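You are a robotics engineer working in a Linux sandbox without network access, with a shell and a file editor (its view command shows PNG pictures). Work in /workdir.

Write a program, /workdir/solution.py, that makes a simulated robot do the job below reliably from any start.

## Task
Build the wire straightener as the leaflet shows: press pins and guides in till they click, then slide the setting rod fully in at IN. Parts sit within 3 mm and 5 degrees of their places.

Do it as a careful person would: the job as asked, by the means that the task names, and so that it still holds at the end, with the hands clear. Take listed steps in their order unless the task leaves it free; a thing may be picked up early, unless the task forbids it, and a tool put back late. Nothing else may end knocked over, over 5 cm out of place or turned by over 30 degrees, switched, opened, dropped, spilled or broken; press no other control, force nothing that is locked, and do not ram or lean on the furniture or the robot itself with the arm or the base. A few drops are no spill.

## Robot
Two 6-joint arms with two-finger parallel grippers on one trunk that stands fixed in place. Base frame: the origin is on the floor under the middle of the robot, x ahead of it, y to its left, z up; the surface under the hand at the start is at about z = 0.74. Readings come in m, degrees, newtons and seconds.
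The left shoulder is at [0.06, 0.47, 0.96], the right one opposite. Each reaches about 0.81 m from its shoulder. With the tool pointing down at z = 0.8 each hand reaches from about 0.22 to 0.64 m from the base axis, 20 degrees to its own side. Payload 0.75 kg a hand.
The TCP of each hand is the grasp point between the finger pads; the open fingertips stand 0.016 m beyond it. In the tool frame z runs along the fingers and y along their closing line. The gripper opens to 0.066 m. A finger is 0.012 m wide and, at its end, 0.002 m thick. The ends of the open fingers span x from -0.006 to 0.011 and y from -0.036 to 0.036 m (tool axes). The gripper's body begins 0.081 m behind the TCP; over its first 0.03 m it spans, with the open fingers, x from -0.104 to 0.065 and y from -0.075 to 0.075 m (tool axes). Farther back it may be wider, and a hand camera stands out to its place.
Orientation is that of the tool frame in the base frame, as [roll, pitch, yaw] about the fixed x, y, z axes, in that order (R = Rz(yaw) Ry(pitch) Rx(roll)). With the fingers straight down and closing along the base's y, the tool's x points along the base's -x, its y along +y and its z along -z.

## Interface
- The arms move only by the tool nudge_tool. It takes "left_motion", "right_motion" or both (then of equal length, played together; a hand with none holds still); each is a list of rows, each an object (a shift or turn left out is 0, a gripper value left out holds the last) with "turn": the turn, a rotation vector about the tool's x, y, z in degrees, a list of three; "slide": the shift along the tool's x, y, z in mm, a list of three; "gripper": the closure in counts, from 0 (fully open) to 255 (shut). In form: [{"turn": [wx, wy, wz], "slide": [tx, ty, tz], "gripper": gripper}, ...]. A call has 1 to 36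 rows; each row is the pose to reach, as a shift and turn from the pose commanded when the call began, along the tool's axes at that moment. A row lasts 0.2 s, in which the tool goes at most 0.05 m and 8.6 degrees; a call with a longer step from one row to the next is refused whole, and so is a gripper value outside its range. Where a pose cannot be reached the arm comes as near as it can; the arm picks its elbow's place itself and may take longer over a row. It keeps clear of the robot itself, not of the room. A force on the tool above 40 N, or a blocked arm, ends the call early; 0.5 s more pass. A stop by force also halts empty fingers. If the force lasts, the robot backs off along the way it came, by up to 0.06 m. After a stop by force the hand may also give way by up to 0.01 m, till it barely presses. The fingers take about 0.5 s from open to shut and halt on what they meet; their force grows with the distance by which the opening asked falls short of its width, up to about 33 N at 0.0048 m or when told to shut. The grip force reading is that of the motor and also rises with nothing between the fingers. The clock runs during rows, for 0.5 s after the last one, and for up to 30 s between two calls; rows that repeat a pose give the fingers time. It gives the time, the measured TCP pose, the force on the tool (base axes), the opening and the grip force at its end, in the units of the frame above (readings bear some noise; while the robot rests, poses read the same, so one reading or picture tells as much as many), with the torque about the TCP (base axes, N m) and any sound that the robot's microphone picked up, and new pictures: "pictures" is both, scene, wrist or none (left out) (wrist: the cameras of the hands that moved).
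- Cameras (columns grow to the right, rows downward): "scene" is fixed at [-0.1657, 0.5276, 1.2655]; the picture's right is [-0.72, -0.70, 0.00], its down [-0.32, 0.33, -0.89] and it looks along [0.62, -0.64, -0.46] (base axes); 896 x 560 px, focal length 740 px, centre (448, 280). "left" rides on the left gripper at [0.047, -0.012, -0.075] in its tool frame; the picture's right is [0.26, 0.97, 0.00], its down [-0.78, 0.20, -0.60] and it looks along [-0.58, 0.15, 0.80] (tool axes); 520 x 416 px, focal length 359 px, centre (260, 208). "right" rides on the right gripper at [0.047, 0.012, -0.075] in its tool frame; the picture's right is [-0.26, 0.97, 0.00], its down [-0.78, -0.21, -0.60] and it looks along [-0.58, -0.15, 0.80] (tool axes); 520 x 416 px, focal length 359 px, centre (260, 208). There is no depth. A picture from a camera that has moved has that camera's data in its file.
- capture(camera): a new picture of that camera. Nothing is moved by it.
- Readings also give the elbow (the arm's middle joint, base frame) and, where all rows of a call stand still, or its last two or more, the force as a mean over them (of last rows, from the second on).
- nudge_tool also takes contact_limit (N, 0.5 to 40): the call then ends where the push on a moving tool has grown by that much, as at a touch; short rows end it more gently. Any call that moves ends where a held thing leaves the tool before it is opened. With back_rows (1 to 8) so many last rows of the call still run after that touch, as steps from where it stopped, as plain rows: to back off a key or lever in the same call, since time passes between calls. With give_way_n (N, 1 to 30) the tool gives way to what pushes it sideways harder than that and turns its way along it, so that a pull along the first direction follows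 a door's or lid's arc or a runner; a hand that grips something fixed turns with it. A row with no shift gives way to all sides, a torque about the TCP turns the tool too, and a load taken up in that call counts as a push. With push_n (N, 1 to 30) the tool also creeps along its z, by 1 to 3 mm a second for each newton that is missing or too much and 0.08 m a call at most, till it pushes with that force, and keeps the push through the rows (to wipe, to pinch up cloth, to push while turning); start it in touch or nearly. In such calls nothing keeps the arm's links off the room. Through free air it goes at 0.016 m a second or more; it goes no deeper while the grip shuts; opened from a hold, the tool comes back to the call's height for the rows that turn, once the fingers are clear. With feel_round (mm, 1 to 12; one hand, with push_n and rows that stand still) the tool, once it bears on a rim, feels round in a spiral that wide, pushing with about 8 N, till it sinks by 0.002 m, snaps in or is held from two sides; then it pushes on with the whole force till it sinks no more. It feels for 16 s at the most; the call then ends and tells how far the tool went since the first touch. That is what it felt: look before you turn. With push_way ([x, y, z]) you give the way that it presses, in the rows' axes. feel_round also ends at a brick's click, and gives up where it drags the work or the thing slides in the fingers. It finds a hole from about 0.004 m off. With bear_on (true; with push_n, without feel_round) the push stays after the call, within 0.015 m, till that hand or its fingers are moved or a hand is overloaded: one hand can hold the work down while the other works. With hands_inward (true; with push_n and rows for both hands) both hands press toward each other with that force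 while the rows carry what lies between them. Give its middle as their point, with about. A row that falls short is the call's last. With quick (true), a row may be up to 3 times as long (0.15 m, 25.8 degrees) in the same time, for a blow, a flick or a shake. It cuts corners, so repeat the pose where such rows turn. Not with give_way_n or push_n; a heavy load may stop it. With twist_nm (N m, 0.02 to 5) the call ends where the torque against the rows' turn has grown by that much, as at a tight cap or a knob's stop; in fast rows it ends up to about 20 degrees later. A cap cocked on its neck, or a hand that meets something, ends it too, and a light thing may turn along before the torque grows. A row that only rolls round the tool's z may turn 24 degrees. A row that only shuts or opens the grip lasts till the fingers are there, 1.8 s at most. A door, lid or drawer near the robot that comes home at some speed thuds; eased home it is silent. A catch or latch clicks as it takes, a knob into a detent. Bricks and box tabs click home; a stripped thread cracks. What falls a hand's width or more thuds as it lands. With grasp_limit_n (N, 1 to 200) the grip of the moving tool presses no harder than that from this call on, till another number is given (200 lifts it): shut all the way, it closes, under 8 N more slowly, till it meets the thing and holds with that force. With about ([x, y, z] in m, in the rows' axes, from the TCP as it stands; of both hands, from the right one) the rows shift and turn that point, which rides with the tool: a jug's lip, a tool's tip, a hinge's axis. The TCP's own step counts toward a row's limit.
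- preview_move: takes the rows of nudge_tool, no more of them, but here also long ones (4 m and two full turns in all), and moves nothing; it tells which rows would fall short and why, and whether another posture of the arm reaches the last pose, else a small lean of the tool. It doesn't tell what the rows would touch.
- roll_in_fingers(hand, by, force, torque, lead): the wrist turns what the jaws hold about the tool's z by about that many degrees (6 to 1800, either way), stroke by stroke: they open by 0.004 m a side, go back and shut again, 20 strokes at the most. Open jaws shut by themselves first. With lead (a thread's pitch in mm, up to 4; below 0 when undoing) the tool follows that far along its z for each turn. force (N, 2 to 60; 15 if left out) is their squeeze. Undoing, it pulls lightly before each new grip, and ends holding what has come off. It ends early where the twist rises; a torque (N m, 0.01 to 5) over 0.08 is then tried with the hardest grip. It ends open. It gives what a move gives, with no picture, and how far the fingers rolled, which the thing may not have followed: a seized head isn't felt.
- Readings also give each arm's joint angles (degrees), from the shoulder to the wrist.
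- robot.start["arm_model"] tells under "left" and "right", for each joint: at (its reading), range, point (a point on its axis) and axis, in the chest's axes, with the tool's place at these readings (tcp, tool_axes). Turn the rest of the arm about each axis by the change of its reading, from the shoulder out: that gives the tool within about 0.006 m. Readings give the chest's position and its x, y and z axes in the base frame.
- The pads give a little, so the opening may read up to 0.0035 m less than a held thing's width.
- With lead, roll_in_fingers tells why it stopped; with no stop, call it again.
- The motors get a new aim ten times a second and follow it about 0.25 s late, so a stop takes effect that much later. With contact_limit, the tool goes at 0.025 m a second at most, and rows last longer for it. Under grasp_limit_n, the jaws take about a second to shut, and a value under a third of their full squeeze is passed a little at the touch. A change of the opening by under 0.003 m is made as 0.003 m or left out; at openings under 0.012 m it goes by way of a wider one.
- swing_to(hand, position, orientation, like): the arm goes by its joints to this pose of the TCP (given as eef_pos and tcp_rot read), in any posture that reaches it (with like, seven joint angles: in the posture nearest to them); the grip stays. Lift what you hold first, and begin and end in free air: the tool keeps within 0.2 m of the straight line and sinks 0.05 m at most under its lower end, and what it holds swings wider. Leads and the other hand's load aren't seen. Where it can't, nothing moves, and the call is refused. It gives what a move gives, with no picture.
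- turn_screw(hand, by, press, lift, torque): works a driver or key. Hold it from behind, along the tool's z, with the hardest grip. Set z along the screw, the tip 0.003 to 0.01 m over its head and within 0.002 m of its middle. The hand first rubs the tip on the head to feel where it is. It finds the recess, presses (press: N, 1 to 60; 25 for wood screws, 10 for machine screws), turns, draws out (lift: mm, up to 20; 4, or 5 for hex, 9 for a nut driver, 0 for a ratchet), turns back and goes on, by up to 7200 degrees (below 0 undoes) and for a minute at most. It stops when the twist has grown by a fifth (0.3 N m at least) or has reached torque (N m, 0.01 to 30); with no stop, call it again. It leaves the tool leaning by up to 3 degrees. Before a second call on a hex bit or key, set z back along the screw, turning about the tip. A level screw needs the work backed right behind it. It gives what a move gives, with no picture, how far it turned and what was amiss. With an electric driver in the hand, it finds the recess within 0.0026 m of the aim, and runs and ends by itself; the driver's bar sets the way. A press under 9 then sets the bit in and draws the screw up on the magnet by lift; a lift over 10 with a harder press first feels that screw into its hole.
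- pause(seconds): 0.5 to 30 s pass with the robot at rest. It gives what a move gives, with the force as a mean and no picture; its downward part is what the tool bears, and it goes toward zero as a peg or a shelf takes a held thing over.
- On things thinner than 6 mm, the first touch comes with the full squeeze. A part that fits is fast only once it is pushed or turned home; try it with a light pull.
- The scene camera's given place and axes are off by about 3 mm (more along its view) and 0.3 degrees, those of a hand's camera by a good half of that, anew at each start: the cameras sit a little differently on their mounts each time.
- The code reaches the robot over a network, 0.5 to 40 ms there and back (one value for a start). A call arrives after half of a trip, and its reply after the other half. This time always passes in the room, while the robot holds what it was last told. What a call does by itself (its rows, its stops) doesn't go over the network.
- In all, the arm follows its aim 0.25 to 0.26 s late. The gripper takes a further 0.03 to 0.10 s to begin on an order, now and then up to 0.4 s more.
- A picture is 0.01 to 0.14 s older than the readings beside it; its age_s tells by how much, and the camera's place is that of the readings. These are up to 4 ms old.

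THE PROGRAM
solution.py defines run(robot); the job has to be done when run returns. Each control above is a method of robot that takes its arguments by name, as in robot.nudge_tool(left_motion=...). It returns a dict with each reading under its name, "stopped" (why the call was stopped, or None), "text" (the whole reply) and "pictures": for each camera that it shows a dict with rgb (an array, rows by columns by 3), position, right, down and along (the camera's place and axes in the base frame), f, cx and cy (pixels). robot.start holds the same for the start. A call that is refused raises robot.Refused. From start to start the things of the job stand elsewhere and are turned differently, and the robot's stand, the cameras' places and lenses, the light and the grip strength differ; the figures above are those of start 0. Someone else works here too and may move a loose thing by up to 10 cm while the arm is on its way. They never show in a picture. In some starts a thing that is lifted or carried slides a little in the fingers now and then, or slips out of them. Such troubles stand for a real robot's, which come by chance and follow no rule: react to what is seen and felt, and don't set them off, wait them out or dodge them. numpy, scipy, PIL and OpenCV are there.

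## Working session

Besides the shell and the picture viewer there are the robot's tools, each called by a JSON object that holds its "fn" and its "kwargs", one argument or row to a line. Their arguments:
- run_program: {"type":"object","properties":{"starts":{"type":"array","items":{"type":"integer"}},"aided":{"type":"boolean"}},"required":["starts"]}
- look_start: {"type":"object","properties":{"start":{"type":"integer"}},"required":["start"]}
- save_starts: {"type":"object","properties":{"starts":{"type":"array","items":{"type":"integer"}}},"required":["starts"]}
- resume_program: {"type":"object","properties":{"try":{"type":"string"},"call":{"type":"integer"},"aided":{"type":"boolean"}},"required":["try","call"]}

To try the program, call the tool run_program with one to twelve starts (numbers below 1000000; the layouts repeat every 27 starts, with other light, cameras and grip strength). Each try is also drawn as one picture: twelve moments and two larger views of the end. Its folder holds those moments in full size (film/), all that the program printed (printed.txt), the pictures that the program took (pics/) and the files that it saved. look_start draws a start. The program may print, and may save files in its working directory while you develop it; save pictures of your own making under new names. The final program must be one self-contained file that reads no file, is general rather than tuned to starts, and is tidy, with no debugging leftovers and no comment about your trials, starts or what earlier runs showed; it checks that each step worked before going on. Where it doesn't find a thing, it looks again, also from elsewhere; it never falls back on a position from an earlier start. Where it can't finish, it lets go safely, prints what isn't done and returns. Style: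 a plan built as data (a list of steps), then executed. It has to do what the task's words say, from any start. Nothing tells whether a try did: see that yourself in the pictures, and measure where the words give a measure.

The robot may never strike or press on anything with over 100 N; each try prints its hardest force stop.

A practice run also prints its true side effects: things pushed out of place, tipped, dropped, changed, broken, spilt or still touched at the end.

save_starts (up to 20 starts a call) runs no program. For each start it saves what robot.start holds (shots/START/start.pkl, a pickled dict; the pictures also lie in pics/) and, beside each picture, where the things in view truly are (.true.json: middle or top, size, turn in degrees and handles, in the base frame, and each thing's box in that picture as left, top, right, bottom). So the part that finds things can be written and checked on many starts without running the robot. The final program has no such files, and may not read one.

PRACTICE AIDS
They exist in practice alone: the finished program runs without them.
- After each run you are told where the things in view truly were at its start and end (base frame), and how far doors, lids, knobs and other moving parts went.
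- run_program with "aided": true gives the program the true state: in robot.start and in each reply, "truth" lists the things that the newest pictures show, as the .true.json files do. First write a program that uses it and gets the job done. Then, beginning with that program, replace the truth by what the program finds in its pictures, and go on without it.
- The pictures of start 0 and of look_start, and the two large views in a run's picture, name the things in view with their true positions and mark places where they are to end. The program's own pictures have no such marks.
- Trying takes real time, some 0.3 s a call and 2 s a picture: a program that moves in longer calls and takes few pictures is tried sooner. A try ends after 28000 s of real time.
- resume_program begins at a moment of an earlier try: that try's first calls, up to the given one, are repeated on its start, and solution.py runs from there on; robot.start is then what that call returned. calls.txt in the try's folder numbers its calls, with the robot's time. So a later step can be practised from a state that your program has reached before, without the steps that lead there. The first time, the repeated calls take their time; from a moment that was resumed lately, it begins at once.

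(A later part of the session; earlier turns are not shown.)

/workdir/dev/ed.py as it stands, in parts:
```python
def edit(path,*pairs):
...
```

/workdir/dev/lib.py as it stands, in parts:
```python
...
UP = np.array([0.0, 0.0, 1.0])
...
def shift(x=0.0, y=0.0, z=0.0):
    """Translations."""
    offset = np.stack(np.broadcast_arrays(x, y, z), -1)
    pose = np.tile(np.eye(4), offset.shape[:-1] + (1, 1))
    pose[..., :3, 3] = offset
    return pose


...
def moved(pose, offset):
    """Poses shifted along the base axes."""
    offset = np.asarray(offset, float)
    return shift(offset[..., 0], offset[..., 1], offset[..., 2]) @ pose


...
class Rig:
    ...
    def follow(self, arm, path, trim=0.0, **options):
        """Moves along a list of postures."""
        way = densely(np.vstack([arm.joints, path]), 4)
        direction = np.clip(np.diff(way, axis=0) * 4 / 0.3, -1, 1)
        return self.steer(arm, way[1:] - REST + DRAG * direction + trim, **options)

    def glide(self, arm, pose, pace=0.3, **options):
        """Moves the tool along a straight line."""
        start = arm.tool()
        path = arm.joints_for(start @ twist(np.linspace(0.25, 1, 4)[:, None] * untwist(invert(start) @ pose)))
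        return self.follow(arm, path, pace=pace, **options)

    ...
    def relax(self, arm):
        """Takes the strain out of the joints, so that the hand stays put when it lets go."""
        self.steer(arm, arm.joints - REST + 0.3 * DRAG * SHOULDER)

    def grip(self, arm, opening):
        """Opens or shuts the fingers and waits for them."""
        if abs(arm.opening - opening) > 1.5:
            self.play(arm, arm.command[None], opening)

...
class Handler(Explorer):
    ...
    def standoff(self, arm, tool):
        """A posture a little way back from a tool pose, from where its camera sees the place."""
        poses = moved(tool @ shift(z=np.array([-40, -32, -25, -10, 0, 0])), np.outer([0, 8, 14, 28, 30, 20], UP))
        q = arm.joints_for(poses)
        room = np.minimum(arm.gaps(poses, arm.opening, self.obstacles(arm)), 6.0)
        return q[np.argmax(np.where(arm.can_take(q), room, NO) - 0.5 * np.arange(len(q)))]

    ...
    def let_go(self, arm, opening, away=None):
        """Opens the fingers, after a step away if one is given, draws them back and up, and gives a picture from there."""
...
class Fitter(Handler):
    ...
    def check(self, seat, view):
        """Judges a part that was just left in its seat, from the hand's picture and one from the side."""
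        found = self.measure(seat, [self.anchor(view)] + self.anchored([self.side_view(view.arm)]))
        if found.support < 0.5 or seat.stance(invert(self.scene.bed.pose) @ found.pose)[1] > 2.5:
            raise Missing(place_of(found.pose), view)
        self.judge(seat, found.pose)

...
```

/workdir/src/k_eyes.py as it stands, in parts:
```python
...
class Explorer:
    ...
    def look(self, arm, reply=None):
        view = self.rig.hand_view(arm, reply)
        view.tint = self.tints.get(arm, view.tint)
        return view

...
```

```bash
cd /workdir/dev; cat ed.py build.py; python - <<'E'
from ed import edit
edit('m_work',
'''    def let_go(self, arm, opening, away=None):
        """Opens the fingers, after a step away if one is given, draws them back and up, and gives a picture from there."""
        self.rig.relax(arm)
        if away is not None:
            self.rig.glide(arm, moved(arm.tool(), away), 0.15)
        self.rig.grip(arm, opening)
        tool = arm.tool()
        self.rig.glide(arm, moved(tool @ shift(z=-8.0), 8.0 * UP), 0.15)
        back = self.standoff(arm, moved(tool, 10.0 * UP))
        return self.look(arm, self.rig.follow(arm, back[None], pace=0.3, picture=True, rests=1))
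''',
'''    def let_go(self, arm, opening):
        """Opens the fingers, draws them back and gives a picture from there."""
        self.rig.relax(arm)
        self.rig.grip(arm, opening)
        return self.look(arm, self.draw_back(arm, picture=True, rests=1))

    def draw_back(self, arm, **options):
        tool = arm.tool()
        self.rig.glide(arm, moved(tool @ shift(z=-8.0), 8.0 * UP), 0.15)
        return self.rig.follow(arm, self.standoff(arm, moved(tool, 10.0 * UP))[None], pace=0.3, **options)
''',
'''        self.check(seat, self.let_go(arm, 36.0, 10.0 * out))
''',
'''        self.rig.relax(arm)
        self.rig.glide(arm, moved(arm.tool(), 12.0 * out), 0.15)
        self.draw_back(arm)
        self.rig.grip(arm, 36.0)   # any nearer, an opening finger could get under the handle
        self.check(seat, self.look(arm))
''')
E
cat ../src/k_eyes.py ../src/g_survey.py
```

```text
def edit(path,*pairs):
    p='/workdir/src/'+path+'.py'; s=open(p).read()
    for old,new in zip(pairs[::2],pairs[1::2]):
        if isinstance(old,tuple):
            assert s.count(old[0])==1,(path,old[0],s.count(old[0]))
            a=s.index(old[0]); b=s.index(old[1],a+1) if old[1] else len(s); s=s[:a]+new+s[b:]
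        else:
            assert s.count(old)==1,(path,old,s.count(old)); s=s.replace(old,new)
    open(p,'w').write(s)
import glob,sys
def source(final=False):
    s=''.join(open(f).read() for f in sorted(glob.glob('/workdir/src/*.py'))).rstrip()+'\n'
    s=''.join(l for l in s.splitlines(True) if not l.rstrip().endswith('#DBG' if final else '#FINAL'))
    return s.replace('  #FINAL','')
if __name__=='__main__':
    open('/workdir/dev/lib.py','w').write(source())
    if 'final' in sys.argv: open('/workdir/solution.py','w').write(source(True))


# ------------------------------------------------------------------ looking about

SURVEY = ((-110, 250), (10, 270), (130, 240), (140, 110), (130, -10),
          (20, 60), (10, 170), (-110, 120), (-110, -10), (30, -80))   # ahead of and aside from the middle


class Explorer:
    """Moves the arms through free air, and makes and mends the map."""

    def __init__(self, robot):
        self.rig = Rig(robot)
        self.arms = self.rig.arms
        self.scene = self.calibration = None
        self.tints = {}
        self.unmapped = []   # room to keep out of while there is no map
        self.camera = given_camera(robot.start["pictures"]["scene"])
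        self.first_views = ([self.rig.scene_view(self.camera, robot.start)]
                            + [self.look(arm, robot.start) for arm in self.arms])

    def other(self, arm):
        return self.arms[arm is self.arms[0]]

    def obstacles(self, arm):
        return (self.scene.solids() if self.scene else self.unmapped) + self.other(arm).solids()

    def travel(self, arm, goal, load=None, **options):
        """Goes to a posture by a free way."""
        if np.isnan(goal).any():
            raise Setback("out of reach")
        self.rig.resync(arm)
        path = route(arm, goal, self.obstacles(arm), load)
        if path is None:
            raise Setback("no free way for the %s arm" % arm.hand)
        return self.rig.follow(arm, path, pace=0.55 if load else 1.0, **options)

    def travel_to_best(self, arm, postures, worth, obstacles, **options):
        """Goes to the best of some postures that has a free way; gives the reply, or None if none has."""
        for goal in postures[np.argsort(-worth)[:10]]:
            if route(arm, goal, obstacles) is not None:
                return self.travel(arm, goal, **options)
        return None

    def park(self, arm):
        if not parked(arm):
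            self.travel(arm, PARKED)

    def park_both(self):
        for arm in sorted(self.arms, key=lambda arm: route(arm, PARKED, self.obstacles(arm)) is None):
            self.park(arm)

    def look(self, arm, reply=None):
        view = self.rig.hand_view(arm, reply)
        view.tint = self.tints.get(arm, view.tint)
        return view

    def view_from(self, arm, goal, load=None):
        return self.look(arm, self.travel(arm, goal, load, picture=True, rests=1))

    def pictures_of(self, place, count):
        """Slanting pictures of a place on the bench from several sides, by the nearer hand."""
        arm = min(self.arms, key=lambda arm: length(arm.shoulder - place))
        self.park(self.other(arm))
        self.rig.grip(arm, OPEN)
        target, obstacles, views = place * [1, 1, 0] + (BED_TOP + 10.0) * UP, self.obstacles(arm), []
        q = viewpoints(arm, target, 230.0, obstacles, (45, 60))
        for _ in range(count):
            apart = [angle_between(place_of(arm.camera(q)) - target, view.eye - target) for view in views]
            worth = np.min(apart + [np.full(len(q), 60.0)], 0) - abs(q - arm.joints).max(1) / 6.0
            reply = self.travel_to_best(arm, q, worth, obstacles, picture=True, rests=1)
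            views += [self.look(arm, reply)] if reply else []
        return views

    def post(self, arm, points, postures, liking):
        """Brings a hand's camera to watch points at which the other hand works in the given postures.

        `liking` rates the directions from which to look, from 0 to 1.
        """
        worker, middle = self.other(arm), points.mean(0)
        busy = [solid for q in postures for solid in worker.solids(q)]
        obstacles = self.obstacles(arm) + busy
        self.rig.grip(arm, OPEN)
        q = np.vstack([viewpoints(arm, middle, distance, obstacles, (25, 40, 55, 75))
                       for distance in (180.0, 230.0, 290.0)])
        room = np.min([solid.distance(arm.forearm(q)).min(-1) - 30.0 for solid in busy], 0)
        room = np.minimum(room, arm.gaps(arm.tool(q), OPEN, busy, 45.0))
        q, room = q[room > 25.0], room[room > 25.0]
        eyes = place_of(arm.camera(q))
        screens = worker.solids(postures[0]) + self.scene.near(middle, 200.0)
        shown = np.mean([~np.any([solid.hides(point, eyes) for solid in screens], 0) for point in points], 0)
        across = liking(unit(eyes - middle))
        worth = across * np.sqrt(shown) - length(eyes - middle) / 600 + room / 200 - abs(q - arm.joints).max(1) / 1000
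        if len(q): k = worth.argmax(); log('  post across %.2f shown %.2f at %.0f room %.0f of %d' % (across[k], shown[k], length(eyes[k] - middle), room[k], len(q)))  #DBG
        self.travel_to_best(arm, q, worth, obstacles)

    def side_view(self, worker):
        """A picture by the hand that is posted to watch the other, else by the scene camera."""
        witness = self.other(worker)
        return self.rig.scene_view(self.calibration.scene_pose()) if parked(witness) else self.look(witness)

    def tour(self, middle):
        """Pictures of the whole bench from both hands, in postures unlike each other."""
        views = []
        for arm in self.arms:
            self.park(self.other(arm))
            self.rig.grip(arm, OPEN)
            for ahead, aside in SURVEY:
                obstacles = self.obstacles(arm)
                q = viewpoints(arm, middle + [ahead, -arm.sign * aside, 10.0], 260.0, obstacles)
                unlike = [length(q[:, 3:] - view.joints[3:]) for view in views if view.arm is arm]
                worth = (np.min(unlike + [np.full(len(q), 70.0)], 0) / 60.0
                         - 2.0 * arm.camera(q)[:, Z, Z] - abs(q - arm.joints).max(1) / 120.0)
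                reply = self.travel_to_best(arm, q, worth, obstacles, picture=True, rests=1)
                views += [self.look(arm, reply)] if reply else []
            self.park(arm)
        return views

    def survey(self):
        """Calibrates on the trays and maps the bench."""
        views = list(self.first_views)
        for aside in (0.0, -25.0, 15.0):
            for arm in self.arms:
                self.rig.swing(arm, PARKED + [aside, 0, 0, 0, 0, 0])
            views.append(self.rig.scene_view(self.camera))
            trays = find_trays([view for view in views if view.arm is None])
            if trays is not None:
                break
        else:
            raise Setback("the kit trays are not to be seen")
        x, y, _ = middle = np.append(trays[:, :2].mean(0), BENCH)
        self.unmapped = [box((0, 1200), (-1200, 1200), (600, BENCH + 80)),
                         box((x + 190, 1200), (-1200, 1200), (BENCH, 1050)),
                         box((x - 110, 1200), (-1200, y - 330), (BENCH, BENCH + 150))]
        views += self.tour(middle)
        self.calibration = Calibration(self.arms, self.camera, trays)
        used = [view for view in views if self.calibration.add(view)]
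        if self.calibration.polish(views) > 0.4 or min(
                sum(view.arm is arm for view in used) for arm in self.arms) < 4:
            raise Setback("the cameras could not be calibrated")
        self.scene = self.map_bench(views)

    def map_bench(self, views):
        scene = Scene(self.calibration.tray_poses())
        bare = scene.middle + lattice(np.arange(-160, 170, 12), np.arange(-110, 111, 12), [0])
        for camera in {view.arm for view in views}:
            hues = np.vstack([sample(view.hues, view.project(bare[view.shows(bare)]) / 2)
                              for view in views if view.arm is camera])
            tint = np.median(hues, 0)
            for _ in range(3):
                tint = np.median(hues[(abs(hues - tint) < [0.15, 0.04]).all(-1)], 0)
            self.tints[camera] = tint
        for view in views:
            view.forget()
            view.tint = self.tints[view.arm]
        scene.station = scene.find_furniture(STATION, views, (-190, 305, 0), 55, np.arange(-3, 3.1, 1))
        scene.leaflet = scene.find_furniture(LEAFLET, views, (200, 0, 0), 110, np.arange(-9, 9.1, 1.5))
        scene.bed = scene.find_block(BED, views, BED_TOP)
        scene.stand = scene.find_block(STAND, views, BENCH)
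        if None in (scene.station, scene.leaflet, scene.bed, scene.stand):
            raise Setback("the bench, the leaflet, the bed or the rod's stand is not to be seen")
        scene.find_rod(views)
        Search(scene, views, scene.middle, 400.0).run()
        return scene


# ------------------------------------------------------------------ ways and viewpoints

PARKED = np.array([8.0, -8.0, 108.0, 0.0, 80.0, 0.0])


def parked(arm):
    return abs(arm.joints - PARKED).max() < 5.0


def raised(arm, q, lift, aside=0.0):
    """The posture with the tool higher and a little nearer to the shoulder."""
    pose = arm.tool(q)
    inward = unit((arm.shoulder - place_of(pose)) * [1, 1, 0])
    higher = arm.joints_for(moved(pose, lift * (UP + 0.3 * inward + aside * np.cross(UP, inward))))
    higher[4] = min(higher[4], max(q[4], 95.0))   # bent further, the hand may meet the forearm
    return higher


def level_ways(arm, goal):
    """Lists of postures that take the tool to the goal along a straight line, the lowest first."""
    shares = np.linspace(0, 1, 7)
    poses = arm.tool(resampled([arm.joints, goal], shares))
    line = resampled(place_of(poses[[0, -1]]), shares)
    for lift in (0.0, 12.0, 25.0, 40.0, 60.0):
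        line[:, Z] = place_of(poses[[0, -1]])[:, Z].max() + lift
        yield [*arm.joints_for(moved(poses, line - place_of(poses))), goal], 9.0


def ways(arm, goal):
    """Lists of postures that end at the goal, the straightest first, each with the room it should have."""
    ends = arm.joints, goal
    yield [goal], 14.0
    for lift in (25, 60, 100, 150):
        first, last = (raised(arm, q, lift) for q in ends)
        yield [first, last, goal], 14.0
        yield [first, raised(arm, sum(ends) / 2, 1.5 * lift + 30), last, goal], 14.0
    for lift, aside, other_side in product((60, 25, 120), (0.0, -0.4, 0.4), (0.0, -0.4, 0.4)):
        first, last = raised(arm, arm.joints, lift, aside), raised(arm, goal, lift, other_side)
        high = [np.append(raised(arm, q, 150.0)[:3], [q[3], min(q[4], 70.0), q[5]]) for q in ends]
        yield [first, *high, last, goal], 8.0
        yield [first, PARKED, last, goal], 8.0


def route(arm, goal, obstacles, load=None):
    """Postures that lead to the goal through free air, or None; a load is kept low."""
    def gaps(postures):
        poses = arm.tool(postures)
        gap = arm.gaps(poses, arm.opening, obstacles)
        return gap if load is None else np.minimum(gap, load.gaps(poses, obstacles))

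    ends = gaps(np.array([arm.joints, goal]))
    for path, room in chain(level_ways(arm, goal) if load else (), ways(arm, goal)):
        way = densely(np.vstack([arm.joints, path]))
        fine = arm.can_take(way, -5.0)
        if (arm.leeway(np.array(path))[:-1] > -4).all() and fine[fine.argmax():].all():
            travelled = np.concatenate([[0], np.cumsum(strides(arm.tool(way)))]) * ROW_SHIFT
            near_ends = ends[:, None] - 14.0 / room + room / 100 * np.array([travelled, travelled[-1] - travelled])
            if (gaps(way) >= np.minimum(room, near_ends.min(0))).all():
    return None


def viewpoints(arm, target, distance, obstacles, elevations=(45, 60, 75)):
    """Postures from which the hand's camera looks at a point."""
    azimuth, elevation, roll = combinations(np.arange(0, 360, 20), elevations, np.arange(0, 360, 20))
    cameras = shift(*target) @ turn(Z, azimuth) @ turn(Y, 90 + elevation) @ turn(Z, roll) @ shift(z=-distance)
    tools = cameras @ invert(arm.lens())
    q = arm.joints_for(tools)
    fine = arm.can_take(q, 4.0)
    fine[fine] = arm.gaps(tools[fine], OPEN, obstacles) > 12.0
    return q[fine]
```

```bash
cd /workdir; cat src/a_geometry.py src/c_view.py
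```

```text
"""Builds the wire straightener: bushes, rollers, axle pins, wire guides, setting rod.

The robot first calibrates its arms and cameras on the marks of the two kit trays and
maps the bench.  It then works through a list of steps.  Every step looks at its part,
plans a grip that suits both ends of the move (with a stop on the bench or a change of
hands where none does), measures the part in the fingers, sets it in and checks it.

Lengths are in mm and angles in degrees; poses are 4 x 4 matrices in the base frame.
"""
from collections import Counter
from collections.abc import Callable
from contextlib import suppress
from copy import copy
from dataclasses import dataclass
from functools import cache, cached_property
from itertools import chain, islice, pairwise, product

import cv2
import numpy as np
from scipy.spatial import ConvexHull
from scipy.spatial.transform import Rotation

cv2.setNumThreads(1)
LOG = []; np.set_printoptions(linewidth=200, suppress=True, precision=1)  #DBG
def log(*a): [f(*a) for f in LOG]  #DBG
SHOW = []  #DBG
def show(*a): [f(*a) for f in SHOW]  #DBG
def CHECKPOINT(*a): pass  #DBG

X, Y, Z = 0, 1, 2
UP = np.array([0.0, 0.0, 1.0])
BENCH = 740.0


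class Setback(Exception):
    """A move did not go as planned; the step has to look again and start over."""


class Missing(Setback):
    """A part is not where it was thought to be: the place, and pictures of it."""


# ------------------------------------------------------------------ geometry

def turn(axis, angle):
    """Rotations about one coordinate axis."""
    angle = np.radians(angle)
    pose = np.tile(np.eye(4), np.shape(angle) + (1, 1))
    i, j = (axis + 1) % 3, (axis + 2) % 3
    pose[..., i, i] = pose[..., j, j] = np.cos(angle)
    pose[..., j, i] = np.sin(angle)
    pose[..., i, j] = -np.sin(angle)
    return pose


def shift(x=0.0, y=0.0, z=0.0):
    """Translations."""
    offset = np.stack(np.broadcast_arrays(x, y, z), -1)
    pose = np.tile(np.eye(4), offset.shape[:-1] + (1, 1))
    pose[..., :3, 3] = offset
    return pose


def twist(motion):
    """Poses from a shift and a rotation vector, six numbers each."""
    motion = np.asarray(motion, float)
    pose = shift(motion[..., 0], motion[..., 1], motion[..., 2])
    turns = Rotation.from_rotvec(motion[..., 3:].reshape(-1, 3), degrees=True)
    pose[..., :3, :3] = turns.as_matrix().reshape(motion.shape[:-1] + (3, 3))
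    return pose


def untwist(pose):
    """The six numbers of poses."""
    turns = Rotation.from_matrix(pose[..., :3, :3].reshape(-1, 3, 3)).as_rotvec(degrees=True)
    return np.concatenate([pose[..., :3, 3], turns.reshape(pose.shape[:-2] + (3,))], -1)


def invert(pose):
    result = np.zeros_like(pose)
    result[..., :3, :3] = np.swapaxes(pose[..., :3, :3], -1, -2)
    result[..., :3, 3:] = -result[..., :3, :3] @ pose[..., :3, 3:]
    result[..., 3, 3] = 1.0
    return result


def carry(pose, points):
    """Points of a frame, seen from outside it."""
    return points @ np.swapaxes(pose[..., :3, :3], -1, -2) + pose[..., None, :3, 3]


def place_of(pose):
    return pose[..., :3, 3]


def moved(pose, offset):
    """Poses shifted along the base axes."""
    offset = np.asarray(offset, float)
    return shift(offset[..., 0], offset[..., 1], offset[..., 2]) @ pose


def flat_pose(x, y, z, yaw):
    return shift(x, y, z) @ turn(Z, yaw)


def heading(vector):
    return np.degrees(np.arctan2(vector[..., 1], vector[..., 0]))


def length(vector):
    return np.sqrt(np.einsum("...i,...i", vector, vector))


def unit(vector):
    return vector / (length(vector)[..., None] + 1e-12)


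def angle_between(a, b):
    return np.degrees(np.arccos(np.clip((unit(a) * unit(b)).sum(-1), -1, 1)))


def wrapped(angle):
    return (angle + 180.0) % 360.0 - 180.0


def triangulated(sightings, rays):
    """The vector that best agrees with sightings of it, each of which is vague along its ray."""
    weights = np.eye(3) - 0.99 * unit(rays)[:, :, None] * unit(rays)[:, None]
    return np.linalg.solve(weights.sum(0), np.einsum("kij,kj->i", weights, sightings))


def combinations(*ranges):
    """Every combination of the values, as one flat array per range."""
    return [grid.ravel() for grid in np.meshgrid(*ranges, indexing="ij")]


class Solid:
    """A convex body, for tests of clearance and of sight."""

    def __init__(self, corners, planes=None):
        self.corners = np.asarray(corners, float)
        if planes is None:
            planes = np.unique(ConvexHull(self.corners).equations.round(5), axis=0)
        self.planes = planes
        self.centre = self.corners.mean(0)
        self.radius = length(self.corners - self.centre).max()

    def at(self, pose):
        return Solid(carry(pose, self.corners), self.planes @ invert(pose))

    def distance(self, points):
        """How far points lie outside; never more than the true distance."""
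        heights = self.planes[:, :3] @ points.reshape(-1, 3).T
        heights += self.planes[:, 3:]
        return heights.max(0).reshape(points.shape[:-1])

    def hides(self, eye, points, grow=0.0):
        """Which points the body hides from the eye."""
        start = points @ self.planes[:, :3].T + self.planes[:, 3] - grow
        rate = (eye - points) @ self.planes[:, :3].T
        crossing = -start / np.where(abs(rate) < 1e-9, 1e-9, rate)
        enter = np.where(rate < -1e-9, crossing, 0.0).max(-1)
        leave = np.where(rate < -1e-9, 1.0, crossing).min(-1)
        return np.maximum(enter, 0.0) < np.minimum(leave, 1.0)


def box(xs, ys, zs):
    return Solid(np.stack(combinations(xs, ys, zs), -1))


def drum(radius, zs, sides=16):
    angle, z = combinations(np.arange(sides) * 2 * np.pi / sides, zs)
    return Solid(np.stack([radius * np.cos(angle), radius * np.sin(angle), z], -1))


class Shape:
    """Solids that move together, with points on their surface."""

    def __init__(self, points, solids):
        self.points, self.solids = points, solids
        self.centre = (points.min(0) + points.max(0)) / 2
        self.radius = length(points - self.centre).max()

    def gaps(self, poses, obstacles, enough=20.0):
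        """The least gap to the obstacles at each pose; exact only between zero and `enough`."""
        gaps = np.full(len(poses), 1.0) * enough
        if not len(poses):
            return gaps
        middles = carry(poses, self.centre[None])[:, 0]
        middle = middles.mean(0)
        reach = length(middles - middle).max() + self.radius + gaps.max()
        for obstacle in obstacles:
            if obstacle.distance(middle) < reach:
                near = np.flatnonzero((obstacle.distance(middles) < self.radius + gaps) & (gaps > -3))
                points = (poses[near, :3, :3].reshape(-1, 3) @ self.points.T).reshape(len(near), 3, len(self.points))
                gap = obstacle.distance(np.moveaxis(points + poses[near, :3, 3:], 2, 0)).min(0)
                close = (gap < gaps[near] + 8) & (gap > -3)
                if obstacle.radius < 100 and close.any():
                    corners = carry(invert(poses[near[close]]), obstacle.corners)
                    for solid in self.solids:
                        gap[close] = np.minimum(gap[close], solid.distance(corners).min(-1))
                gaps[near] = np.minimum(gaps[near], gap)
        return gaps


def solve(residuals, spread, start=None, tolerance=0.5, rounds=4):
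    """Robust least squares about zero with the given prior spreads.

    `residuals` maps rows of unknowns to rows of residuals in pixels.
    Returns the unknowns, their covariance and the last residuals.
    """
    spread = np.asarray(spread, float)
    x = np.zeros(len(spread)) if start is None else np.array(start, float)
    probes = np.vstack([np.zeros(len(x)), 0.01 * np.eye(len(x))])
    for _ in range(rounds):
        values = residuals(x + probes)
        now, slopes = values[0], (values[1:] - values[0]) / 0.01
        weights = 1.0 / (tolerance ** 2 + now ** 2)
        information = (slopes * weights) @ slopes.T + np.diag(spread ** -2)
        step = np.linalg.solve(information, slopes @ (weights * now) + x / spread ** 2)
        x -= step
    return x, np.linalg.inv(information), now - step @ slopes


# ------------------------------------------------------------------ pictures

# Colours against that of the bench: warmth, greenness and the spreads of both.
PAINTS = {"bench": (0.0, 0.0, 0.06, 0.014), "blue": (-0.62, -0.048, 0.11, 0.016),
          "orange": (0.75, -0.14, 0.28, 0.026), "bronze": (0.5, -0.075, 0.25, 0.03),
          "brass": (0.35, 0.05, 0.25, 0.026), "plain": (-0.27, -0.02, 0.12, 0.02),
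          "red": (1.0, -0.6, 0.4, 0.2)}
PAINT_NUMBERS = {paint: number for number, paint in enumerate(PAINTS, 1)}


def sample(image, pixels):
    """Bilinear samples of an image; zero outside it."""
    count = pixels.size // 2
    flat = np.zeros((count + 1024 - count % 1024, 2), np.float32)
    flat[:count] = pixels.reshape(-1, 2)
    values = cv2.remap(image, flat.reshape(-1, 1024, 2), None, cv2.INTER_LINEAR)
    return values.reshape(len(flat), -1)[:count].reshape(pixels.shape[:-1] + image.shape[2:])


def blur(image, sigma):
    return cv2.GaussianBlur(image, (0, 0), sigma)


def grain(tones):
    """Edges as vectors at twice their angle, about one long whatever their contrast."""
    across, down = (cv2.Sobel(tones, -1, *order, scale=0.125) for order in ((1, 0), (0, 1)))
    xx, yy, xy = (cv2.transform(a * b, np.ones((1, 3))) for a, b in
                  ((across, across), (down, down), (across, down)))
    scale = 0.5 * (xx + yy) + 0.5 * cv2.dilate(xx + yy, np.ones((3, 3), np.uint8)) + 0.02 ** 2
    return cv2.merge([(xx - yy) / scale, 2 * xy / scale])


class View:
    """One picture with its camera and with what stood in its way."""

    def __init__(self, picture, pose, arm=None):
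        self.rgb = np.ascontiguousarray(picture["rgb"])
        self.focal = float(picture["f"])
        self.centre = np.array([picture["cx"], picture["cy"]]) - 0.5
        self.size = np.array(self.rgb.shape[1::-1])
        self.pose = pose
        self.arm = arm
        self.joints = None if arm is None else arm.joints.copy()
        self.blockers = []
        self.tint = np.zeros(2)

    @property
    def eye(self):
        return place_of(self.pose)

    def shifted(self, correction):
        """The same picture with its camera moved."""
        view = copy(self)
        view.pose, view.blockers = correction @ self.pose, [solid.at(correction) for solid in self.blockers]
        return view

    def project(self, points, pose=None):
        local = carry(invert(self.pose if pose is None else pose), points)
        return local[..., :2] / np.maximum(local[..., 2:], 1.0) * self.focal + self.centre

    def shows(self, points, others=(), border=3):
        """Which points lie in the picture with nothing in front of them."""
        pixels = self.project(points)
        seen = ((pixels > border) & (pixels < self.size - 1 - border)).all(-1)
        if not seen.any():
            return seen
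        middle = points[seen].mean(0)
        extent = length(points[seen] - middle).max()
        ray = self.eye - middle
        for solids, grow in ((self.blockers, 0.7), (others, -0.3)):
            for solid in solids:
                along = np.clip((solid.centre - middle) @ ray / (ray @ ray), 0, 1)
                if length(solid.centre - middle - along * ray) < solid.radius + extent + 1:
                    seen[seen] = ~solid.hides(self.eye, points[seen], grow)
        return seen

    def normals(self, points, tangents, pose=None):
        """Pixels of edge points and the directions across the edge there."""
        pixels = self.project(points, pose)
        along = unit(self.project(points + 0.1 * tangents, pose) - pixels)
        return pixels, np.stack([along[..., 1], -along[..., 0]], -1)

    @cached_property
    def marks(self):
        """How much each pixel looks like a thin white line on blue."""
        smooth = blur(self.rgb.astype(np.float32), 0.8)
        ground = cv2.morphologyEx(smooth, cv2.MORPH_OPEN, np.ones((7, 7), np.uint8))
        blue = (ground[..., 2] + 5) > 1.15 * (ground[..., 0] + 5)
        return np.minimum(np.log((smooth[..., 0] + 8) / (ground[..., 0] + 8)), 0.8) * blue

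    @cached_property
    def tones(self):
        """Brightness and two colour contrasts, which shade changes little."""
        red, green, blue = cv2.split(cv2.log(blur(self.rgb.astype(np.float32), 0.7) + 20.0))
        return cv2.merge([(red + green + blue) / 3, blur(2 * (red - blue), 0.6), blur(2 * green - red - blue, 0.6)])

    @cached_property
    def hues(self):
        """Warmth and greenness at half size."""
        red, green, blue = cv2.split(cv2.log(cv2.pyrDown(self.rgb.astype(np.float32)) + 6.0))
        return cv2.merge([red - blue, green - 0.6 * red - 0.4 * blue])

    @cached_property
    def paints(self):
        """The number of the likeliest paint at half size; zero where the robot is in the way."""
        table = np.array(list(PAINTS.values()), np.float32)
        misfit = ((self.hues - self.tint.astype(np.float32))[:, :, None] - table[:, :2]) / table[:, 2:]
        paints = 1 + (3 * np.log1p((misfit ** 2).sum(-1) / 4) + np.log(table[:, 2:].prod(-1))).argmin(-1)
        rows, columns = np.mgrid[4:self.size[1]:8, 4:self.size[0]:8]
        rays = np.stack([columns - self.centre[0], rows - self.centre[1], 0 * rows + self.focal], -1)
        ends = carry(self.pose, 1000.0 * unit(rays.reshape(-1, 3)))
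        hidden = np.any([solid.hides(self.eye, ends, 1.0) for solid in self.blockers], 0)
        hidden = cv2.resize(hidden.reshape(rows.shape).astype(np.uint8), paints.shape[::-1])
        return (paints * (hidden == 0)).astype(np.uint8)

    def paint_at(self, points):
        return sample(self.paints, np.rint(self.project(points) / 2))

    @cached_property
    def grains(self):
        """The picture's edges at full, half and quarter size."""
        half = cv2.pyrDown(self.tones)
        return [grain(blur(self.tones, 0.6)), grain(half), grain(cv2.pyrDown(half))]

    def agreement(self, pixels, normals, slack=0.0):
        """How well the picture's edges run across these normals, within `slack` pixels or so."""
        level = int(slack > 2.0) + int(slack > 4.0)
        seen, wanted = sample(self.grains[level], pixels / 2 ** level), doubled(normals)
        return seen[..., 0] * wanted[..., 0] + seen[..., 1] * wanted[..., 1]

    def edge_search(self, pixels, normals, reach):
        """Offsets to the clearest edge near each pixel, and how well it runs as expected."""
        offsets = np.arange(-reach - 0.5, reach + 0.6, 0.5)
        places = pixels[:, None] + offsets[:, None] * normals[:, None]
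        tones = sample(self.tones, places + 0.5 * normals[:, None]) - sample(self.tones, places - 0.5 * normals[:, None])
        offset, height = crest(length(tones), offsets, np.exp(-0.8 * (offsets / reach) ** 2))
        return offset, (height > 0) * self.agreement(pixels + offset[:, None] * normals, normals)

    def forget(self):
        """Frees the images derived from the picture."""
        for name in ("marks", "tones", "grains", "hues", "paints"):
            self.__dict__.pop(name, None)


class Plan:
    """A level grid over the bench, with a border so that patterns may reach past its ends."""

    def __init__(self, xs, ys, step, border):
        self.step, self.border = step, int(border / step) + 1
        margin = self.border * step
        self.xs, self.ys = (np.arange(low - margin, high + margin, step) for low, high in (xs, ys))

    def points(self, z):
        return lattice(self.xs, self.ys, [z]).reshape(len(self.xs), len(self.ys), 3)

    def match(self, image, pattern, yaws, weights=None):
        """The best mean that a flat pattern of points collects from an image, and its (x, y, yaw)."""
        weights = np.ones(len(pattern)) if weights is None else weights
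        rows, columns = np.array(image.shape) - 2 * self.border
        best = (-np.inf, None)
        for yaw in yaws:
            cells = np.rint(carry(turn(Z, yaw), pattern[:, :3])[:, :2] / self.step).astype(int)
            total = np.zeros((rows, columns), np.float32)
            for (i, j), weight in zip(cells + self.border, weights / len(pattern)):
                cv2.scaleAdd(image[i:i + rows, j:j + columns], weight, total, total)
            i, j = np.unravel_index(total.argmax(), total.shape)
            if total[i, j] > best[0]:
                best = (total[i, j], (self.xs[i + self.border], self.ys[j + self.border], yaw))
        return best


def doubled(directions):
    """Unit vectors at twice the angle, which are the same for opposite directions."""
    x, y = directions[..., 0], directions[..., 1]
    return np.stack([x * x - y * y, 2 * x * y], -1)


def crest(profiles, offsets, liking=None):
    """Place and height of the highest crest in each profile; height zero where there is none."""
    inner = profiles[:, 1:-1]
    crests = np.where((inner >= profiles[:, :-2]) & (inner > profiles[:, 2:]), inner, 0.0)
    best = (crests if liking is None else crests * liking[1:-1]).argmax(1)
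    rows = np.arange(len(profiles))
    before, top, after = (profiles[rows, best + k] for k in range(3))
    between = 0.5 * (before - after) / np.minimum(before - 2 * top + after, -1e-9)
    return offsets[best + 1] + np.clip(between, -1, 1) * (offsets[1] - offsets[0]), crests[rows, best]


def circle(x, y, z, radius, count):
    """Points and tangents of a level circle."""
    angle = (np.arange(count) + 0.5) * 2 * np.pi / count
    cos, sin, zero = np.cos(angle), np.sin(angle), np.zeros(count)
    return np.stack([x + radius * cos, y + radius * sin, z + zero, -sin, cos, zero], -1)


def line(a, b, count):
    """Points and tangents of a straight edge, clear of its ends."""
    a, b = np.array(a, float), np.array(b, float)
    points = a + (np.arange(count)[:, None] + 0.7) / (count + 0.4) * (b - a)
    return np.hstack([points, np.tile(unit(b - a), (count, 1))])


def rectangle(x, y, z, half_x, half_y, step):
    corners = [(x + i * half_x, y + j * half_y, z) for i, j in ((1, 1), (-1, 1), (-1, -1), (1, -1))]
    return np.vstack([line(a, b, max(2, round(length(np.subtract(a, b)) / step)))
                      for a, b in zip(corners, corners[1:] + corners[:1])])


def posed(pose, edges):
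    """Points and tangents of edges, carried by a pose."""
    return carry(pose, edges[:, :3]), edges[:, 3:6] @ np.swapaxes(pose[..., :3, :3], -1, -2)
```

```bash
cd /workdir; grep -n "draw_back\|let_go" src/*.py; cat src/h_find.py
```

```text
src/m_work.py:169:        return self.let_go(hold.arm, opening)
src/m_work.py:171:    def let_go(self, arm, opening):
src/m_work.py:175:        return self.look(arm, self.draw_back(arm, picture=True, rests=1))
src/m_work.py:177:    def draw_back(self, arm, **options):
src/m_work.py:197:                self.let_go(arm, min(OPEN, arm.opening + 7.0))
src/m_work.py:443:        self.draw_back(arm)
src/z_run.py:62:        self.let_go(arm, self.opening_for(arm, arm.tool(), move.width, move.thing))


# ------------------------------------------------------------------ finding things

KIT = {ROD: 1, BUSH: 5, GUIDE: 2, ROLLER: 5, PIN: 5}
LYING, LEANING = (1.5, 1.5, 0.3, 0.7, 0.7, 4), (1.5, 1.5, 1.5, 7, 7, 5)   # spreads about a first guess


def best_views(views, point, others, count):
    """The nearest, steepest views that show a point."""
    probes = point + lattice((-8, 8), (-8, 8), (4,))
    views = sorted(views, key=lambda view: length(view.eye - point) / view.focal / (0.6 + unit(view.eye - point)[Z]))
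    return list(islice((view for view in views if view.shows(probes, others).sum() >= 3), count))


@cache
def sketch(model, direction):
    """Some of a small model's edges as seen from a direction, and how many each stands for."""
    edges = model.outline(250.0 * unit(np.array(direction, float)))
    thinning = 1 + len(edges) // 40
    return edges[::thinning], thinning


def scan(model, poses, offsets, views, slack):
    """How well the model's edges agree with the views at each pose, shifted by each offset."""
    total, count = 0.0, 0
    middle = place_of(poses).mean(0)
    for view in views:
        eyes = carry(invert(poses), view.eye[None])[:, 0]
        sketches = [sketch(model, tuple(direction)) for direction in np.rint(6 * unit(eyes))]
        points, tangents = map(np.vstack, zip(*(posed(pose, edges) for pose, (edges, _) in zip(poses, sketches))))
        pixels, normals = (array.astype(np.float32) for array in view.normals(points, tangents))
        shifts = (view.project(middle + offsets) - view.project(middle[None])).astype(np.float32)
        sizes, weights = np.array([(len(edges), thinning) for edges, thinning in sketches]).T
        scores = view.agreement(pixels + shifts[:, None], normals, slack * view.focal / length(view.eye - middle))
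        total += np.add.reduceat(scores, np.cumsum(sizes) - sizes, axis=1) * weights
        count += sizes * weights
    return ((total - 0.1 * count) / np.sqrt(count)).T


def painted(seen, model):
    """How much the paints seen in several views are a model's; other foreign ones count a little."""
    worth = np.array([0] + [1.0 if paint in model.paints else 0.0 if paint in ("bench", "blue") else 0.25
                            for paint in PAINTS], np.float32)
    return worth[seen].sum(0) / ((seen > 0).sum(0, np.float32) + 1.0)


def square(reach, step):
    steps = np.arange(-(reach // step), reach // step + 1) * step
    return lattice(steps, steps, [0])


class Scene:
    """What stands and lies where."""

    def __init__(self, trays):
        self.trays = [Thing(model, pose) for model, pose in zip(TRAYS, trays)]
        self.middle = place_of(trays).mean(0) * [1, 1, 0] + BENCH * UP
        self.station = self.leaflet = self.stand = self.bed = None
        self.loose = []
        self.fitted = {}      # seat -> the part that stands in it
        self.seated = set()   # the seats whose part is at home

    def work(self):
        """The bed with what stands in it."""
        return [self.bed, *self.fitted.values()]

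    def furniture(self):
        """What stands on the bench and has to stay where it is."""
        return self.trays + [self.leaflet, self.stand]

    def things(self):
        known = [self.station] + self.furniture() + self.work() + self.loose
        return [thing for thing in known if thing is not None]

    def firm(self):
        """The bed with the parts whose place in it is certain."""
        return [self.bed, *(thing for seat, thing in self.fitted.items() if seat in self.seated)]

    def assembly(self):
        return Assembly([Thing(thing.model, invert(self.bed.pose) @ thing.pose) for thing in self.firm()])

    def put(self, seat, height):
        """Notes how far from home the part in a seat stands; None if it is at home."""
        self.fitted[seat].pose = self.bed.pose @ seat.pose @ shift(z=height or 0.0)
        self.seated = self.seated | {seat} if height is None else self.seated - {seat}

    def left(self, seat):
        """How far from home the part in a seat stands."""
        return seat.stance(invert(self.bed.pose) @ self.fitted[seat].pose)[0]

    def move_bed(self, pose):
        """Puts the bed, level on the bench, and its parts at another place on the map."""
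        before, self.bed.pose = self.bed.pose, flat_pose(*place_of(pose)[:2], BED_TOP, heading(pose[:3, X]))
        for thing in self.fitted.values():
            thing.pose = self.bed.pose @ invert(before) @ thing.pose

    def imagined(self, bed):
        """The scene as it would be with the bed at another pose and no part left lying about."""
        scene = copy(self)
        scene.loose, scene.bed = [], copy(self.bed)
        scene.fitted = {seat: copy(thing) for seat, thing in self.fitted.items()}
        scene.move_bed(bed)
        return scene

    def forget(self, thing):
        self.loose = [other for other in self.loose if other is not thing]
        self.fitted = {seat: other for seat, other in self.fitted.items() if other is not thing}
        self.seated &= set(self.fitted)

    def solids(self, *without):
        return [solid for thing in self.things() if thing not in without for solid in thing.solids] + [TRUNK]

    def near(self, point, reach, *without):
        return [solid for solid in self.solids(*without) if solid.distance(point) < reach]

    def ground(self, points):
        """The height of the top that a part would lie on at each point."""
        heights = np.full(points.shape[:-1], BENCH)
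        for thing in self.trays + [self.stand, self.bed]:
            if thing is not None:
                top = thing.solids[0].corners[:, Z].max()
                over = thing.solids[0].distance(points * [1, 1, 0] + (top - 1) * UP) < 0
                heights[over] = np.maximum(heights[over], top)
        return heights

    def clearance(self, thing):
        """How far a part is above the top that it would lie on."""
        return carry(thing.pose, thing.model.shape.points)[:, Z].min() - self.ground(thing.place[None])[0]

    def ours(self, points, margin):
        """Which points lie over this station's part of the bench, by a margin."""
        level = points * [1, 1, 0] + BENCH * UP
        x, y, _ = np.moveaxis(carry(invert(self.station.pose), level), -1, 0)
        return ((x > margin) & (x < 500 - margin) & (y < -margin) & (y > -650 + max(margin, 0))
                & (self.leaflet.solids[0].distance(level) > max(margin, 3.0)))

    def find_furniture(self, model, views, offset, reach, yaws):
        """The bench or the leaflet, which stand somewhere about the trays."""
        poses, offsets = flat_pose(*(self.middle + offset), yaws), square(reach, 5.0)
        others = self.solids()
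        scores = np.zeros((len(poses), len(offsets)))
        for view in views:
            edges = sighted(model, poses[len(poses) // 2], view, others)[::2]
            for score, pose in zip(scores, poses):
                points, tangents = posed(pose, edges)
                score += view.agreement(view.project(points + offsets[:, None]),
                                        view.normals(points, tangents)[1], 6.0).sum(-1)
        i, j = np.unravel_index(scores.argmax(), scores.shape)
        found = fit(model, moved(poses[i], offsets[j]), views, (4, 4, 0, 0, 0, 1), others, draws=300)
        return Thing(model, found.pose) if found.support > 0.4 else None

    def find_block(self, model, views, z, looks=None):
        """The bed or the rod's stand, by its paint and by its outline, or that of `looks`."""
        plan = Plan(self.middle[X] + np.array([-170, 170]), self.middle[Y] + np.array([-260, 260]), 4.0, 110.0)
        corners = model.solids[0].corners
        points = plan.points(z + corners[:, Z].max())
        share = painted(np.array([view.paint_at(points) for view in views]), model)
        for tray in self.trays:
            share[tray.solids[0].distance(points * [1, 1, 0] + (BENCH + 8) * UP) < 4] = 0.0
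        half = corners.max(0)
        inside = lattice(np.linspace(-1, 1, 15) * (half[X] - 4), np.linspace(-1, 1, 5) * (half[Y] - 4), [0])
        around = rectangle(0, 0, 0, half[X] + 7, half[Y] + 7, 14)[:, :3]
        weights = np.concatenate([np.ones(len(inside)), -np.ones(len(around))])
        _, (x, y, yaw) = plan.match(share, np.vstack([inside, around]), np.arange(0.0, 180.0, 3.0), weights)
        others = self.near(np.array([x, y, BENCH]), 150.0, self.stand, *self.work())
        views = best_views(views, np.array([x, y, BED_TOP + 10]), others, 6)
        found = max((fit(looks or model, flat_pose(x, y, z, yaw + turned), views, (4, 4, 0, 0, 0, 2), others, draws=400)
                     for turned in (0, 180)), key=lambda found: found.merit)
        return Thing(model, found.pose) if found.support > 0.4 else None

    def find_rod(self, views):
        """Looks for the rod in the forks of its stand."""
        views = best_views(views, self.stand.place + 30.0 * UP, (), 8)
        found = max((fit(ROD, self.stand.pose @ flat_pose(0, 0, 30, yaw) @ shift(x=96) @ turn(Y, 90), views,
                         (6, 0.5, 0.3, 0, 0.1, 0.3), self.stand.solids, self.stand.pose, 300) for yaw in (0, 180)),
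                    key=lambda found: found.merit)
        handle = painted(np.array([view.paint_at(carry(found.pose, ROD.core)) for view in views]), ROD)
        if found.support > ROD.support and handle.mean() > 0.4:
            self.loose.append(Thing(ROD, found.pose))

    def refind_bed(self, views):
        """Looks for the bed with its parts, first where it was; tells whether it was seen."""
        others = self.solids(*self.firm())
        found = fit(self.assembly(), self.bed.pose, best_views(views, self.bed.place + 30.0 * UP, others, 4),
                    (6, 6, 0.5, 0.1, 0.1, 3), others, draws=1500)
        log('  refind bed', untwist(invert(self.bed.pose) @ found.pose), '%.2f %d' % (found.support, found.count))  #DBG
        bed = found if found.support > 0.5 else self.find_block(BED, views, BED_TOP, self.assembly())
        if bed:
            self.move_bed(bed.pose)
        return bed is not None

    def weed(self, views):
        """Strikes loose parts off the map that the pictures show not to be there."""
        for thing in self.loose:
            others = self.near(thing.place, 120.0, thing)
            found = fit(thing.model, thing.pose, best_views(views, thing.place, others, 3), LYING, others, draws=120)
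            if found.count > 60 and found.support < thing.model.support - 0.12:
                log('  weeded', thing.model.name, thing.place, '%.2f %d' % (found.support, found.count))  #DBG
                self.forget(thing)

    def missing(self, model):
        return max(0, KIT[model] - sum(thing.model is model for thing in self.things()))


class Search:
    """Finds missing parts in the colours that nothing on the map accounts for."""

    def __init__(self, scene, views, middle, reach, hunch=0.0):
        """Searches within `reach` of the middle, which itself has the promise `hunch` whatever its colours."""
        self.scene, self.views = scene, views
        plan = Plan(middle[X] + np.array([-1, 1]) * min(reach, 280), middle[Y] + np.array([-reach, reach]), 3.0, 0)
        self.floor = plan.points(0.0)
        self.floor[..., Z] = scene.ground(self.floor)
        self.points = self.floor + np.array([6.0, 15.0, 26.0])[:, None, None, None] * UP
        self.open = scene.ours(self.floor, -5.0)
        self.hunches = np.maximum(hunch * (length((self.floor - middle)[..., :2]) < 25.0),
                                  0.22 * (self.floor[..., Z] == BED_TOP))
        self.seen = np.array([view.paint_at(self.points) for view in views])
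        for view, seen in zip(views, self.seen):
            foreign = seen > PAINT_NUMBERS["blue"]
            behind = self.behind(view, self.points[foreign])
            seen[foreign] *= scene.ours(behind, 2.0) & ~scene.bed.solids[0].hides(view.eye, behind, 1.5)
        for thing in scene.things():
            if thing.model in KIT:
                self.account_for(thing)

    @staticmethod
    def behind(view, points):
        """Where the rays through points meet the bench."""
        return view.eye + (points - view.eye) * (BENCH - view.eye[Z]) / (points - view.eye)[:, Z:]

    def account_for(self, thing):
        for solid in thing.solids:
            self.open &= solid.distance(self.floor * [1, 1, 0] + solid.centre[Z] * UP) > 4.0
            near = length(self.floor - solid.centre) < solid.radius + 45.0
            for view, seen in zip(self.views, self.seen):
                foreign = near & (seen > PAINT_NUMBERS["blue"])
                if foreign.any():
                    seen[foreign] *= ~solid.hides(view.eye, self.behind(view, self.points[foreign]), 2.5)

    def promise(self, model):
        """How much each place looks like a kind of part."""
        share = np.max([blur(layer, 1.2) for layer in painted(self.seen, model)], 0)
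        return np.maximum(share, self.hunches) * self.open

    def identify(self, models, point, leaning):
        """The kind and pose of a part near a point that best explain the pictures."""
        others = self.scene.near(point, 70.0)
        views, offsets = best_views(self.views, point, others, 5), square(15, 3.0)
        grounds = np.unique(self.scene.ground(point + square(24, 8.0)))
        guesses = []
        for model in models if views else ():
            step = np.degrees(4.0 / max(length(model.shape.points).max(), 15.0))
            for (height, tilt, roll, period), ground in product(model.leanings if leaning else model.rests, grounds):
                yaws = np.linspace(0, period, int(np.ceil(period / step)), endpoint=False)
                poses = flat_pose(point[X], point[Y], ground + height, yaws) @ turn(Y, tilt) @ turn(Z, roll)
                scores = scan(model, poses, offsets, views[:3], 2.0)
                i, j = np.unravel_index(scores.argmax(), scores.shape)
                guesses.append((scores[i, j], model, moved(poses[i], offsets[j])))
        guesses.sort(key=lambda guess: -guess[0])
        best = None, Fit(None, 0.0, 0)
        for score, model, pose in guesses[:3 + leaning]:
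            if score > max(0.8 * guesses[0][0], 1.0):
                found = fit_part(model, pose, views, LEANING if leaning else LYING, others, draws=120 + 200 * leaning)
                colour = painted(np.array([view.paint_at(carry(found.pose, model.core)) for view in views]), model)
                if found.count > 60 and colour.mean() > 0.2 and found.merit > best[1].merit:
                    best = model, found
        return best

    def adopt(self, model, pose):
        rivals = [solid for thing in self.scene.things() if thing.model in KIT for solid in thing.solids]
        if self.scene.missing(model) > 0 and all(solid.distance(place_of(pose)) > 3.0 for solid in rivals):
            self.scene.loose.append(Thing(model, pose))
            self.account_for(self.scene.loose[-1])
            return True
        return False

    def run(self, patience=40):
        """Puts what it finds on the map, trying the most promising places first."""
        doubtful, promises = [], {}
        while len(doubtful) < patience:
            promises = promises or {model: self.promise(model) for model in KIT if self.scene.missing(model)}
            if not promises:
                break
            promise = np.max(list(promises.values()), 0) * self.open
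            cell = np.unravel_index(promise.argmax(), promise.shape)
            if promise[cell] < 0.2:
                break
            point = self.floor[cell] + 10.0 * UP
            self.open &= length(self.floor - self.floor[cell]) > 14.0
            models = [model for model in promises if promises[model][cell] > 0.6 * promise[cell]]
            model, found = self.identify(models, point, False)
            if promise[cell] > 0.55 and (model is None or found.support < model.support + 0.15):
                other, leaning = self.identify(models, point, True)
                if leaning.support > found.support + 0.07:
                    model, found = other, leaning
            log('   search',point,'%.2f'%promise[cell],model and model.name,'%.2f %d'%(found.support,found.count))  #DBG
            if model and found.support > model.support + 0.05 and self.adopt(model, found.pose):
                promises = {}
            else:
                doubtful.append((model, found))
        for model, found in sorted(doubtful, key=lambda pair: -pair[1].merit):
            if model and found.support > model.support:
                self.adopt(model, found.pose)
```

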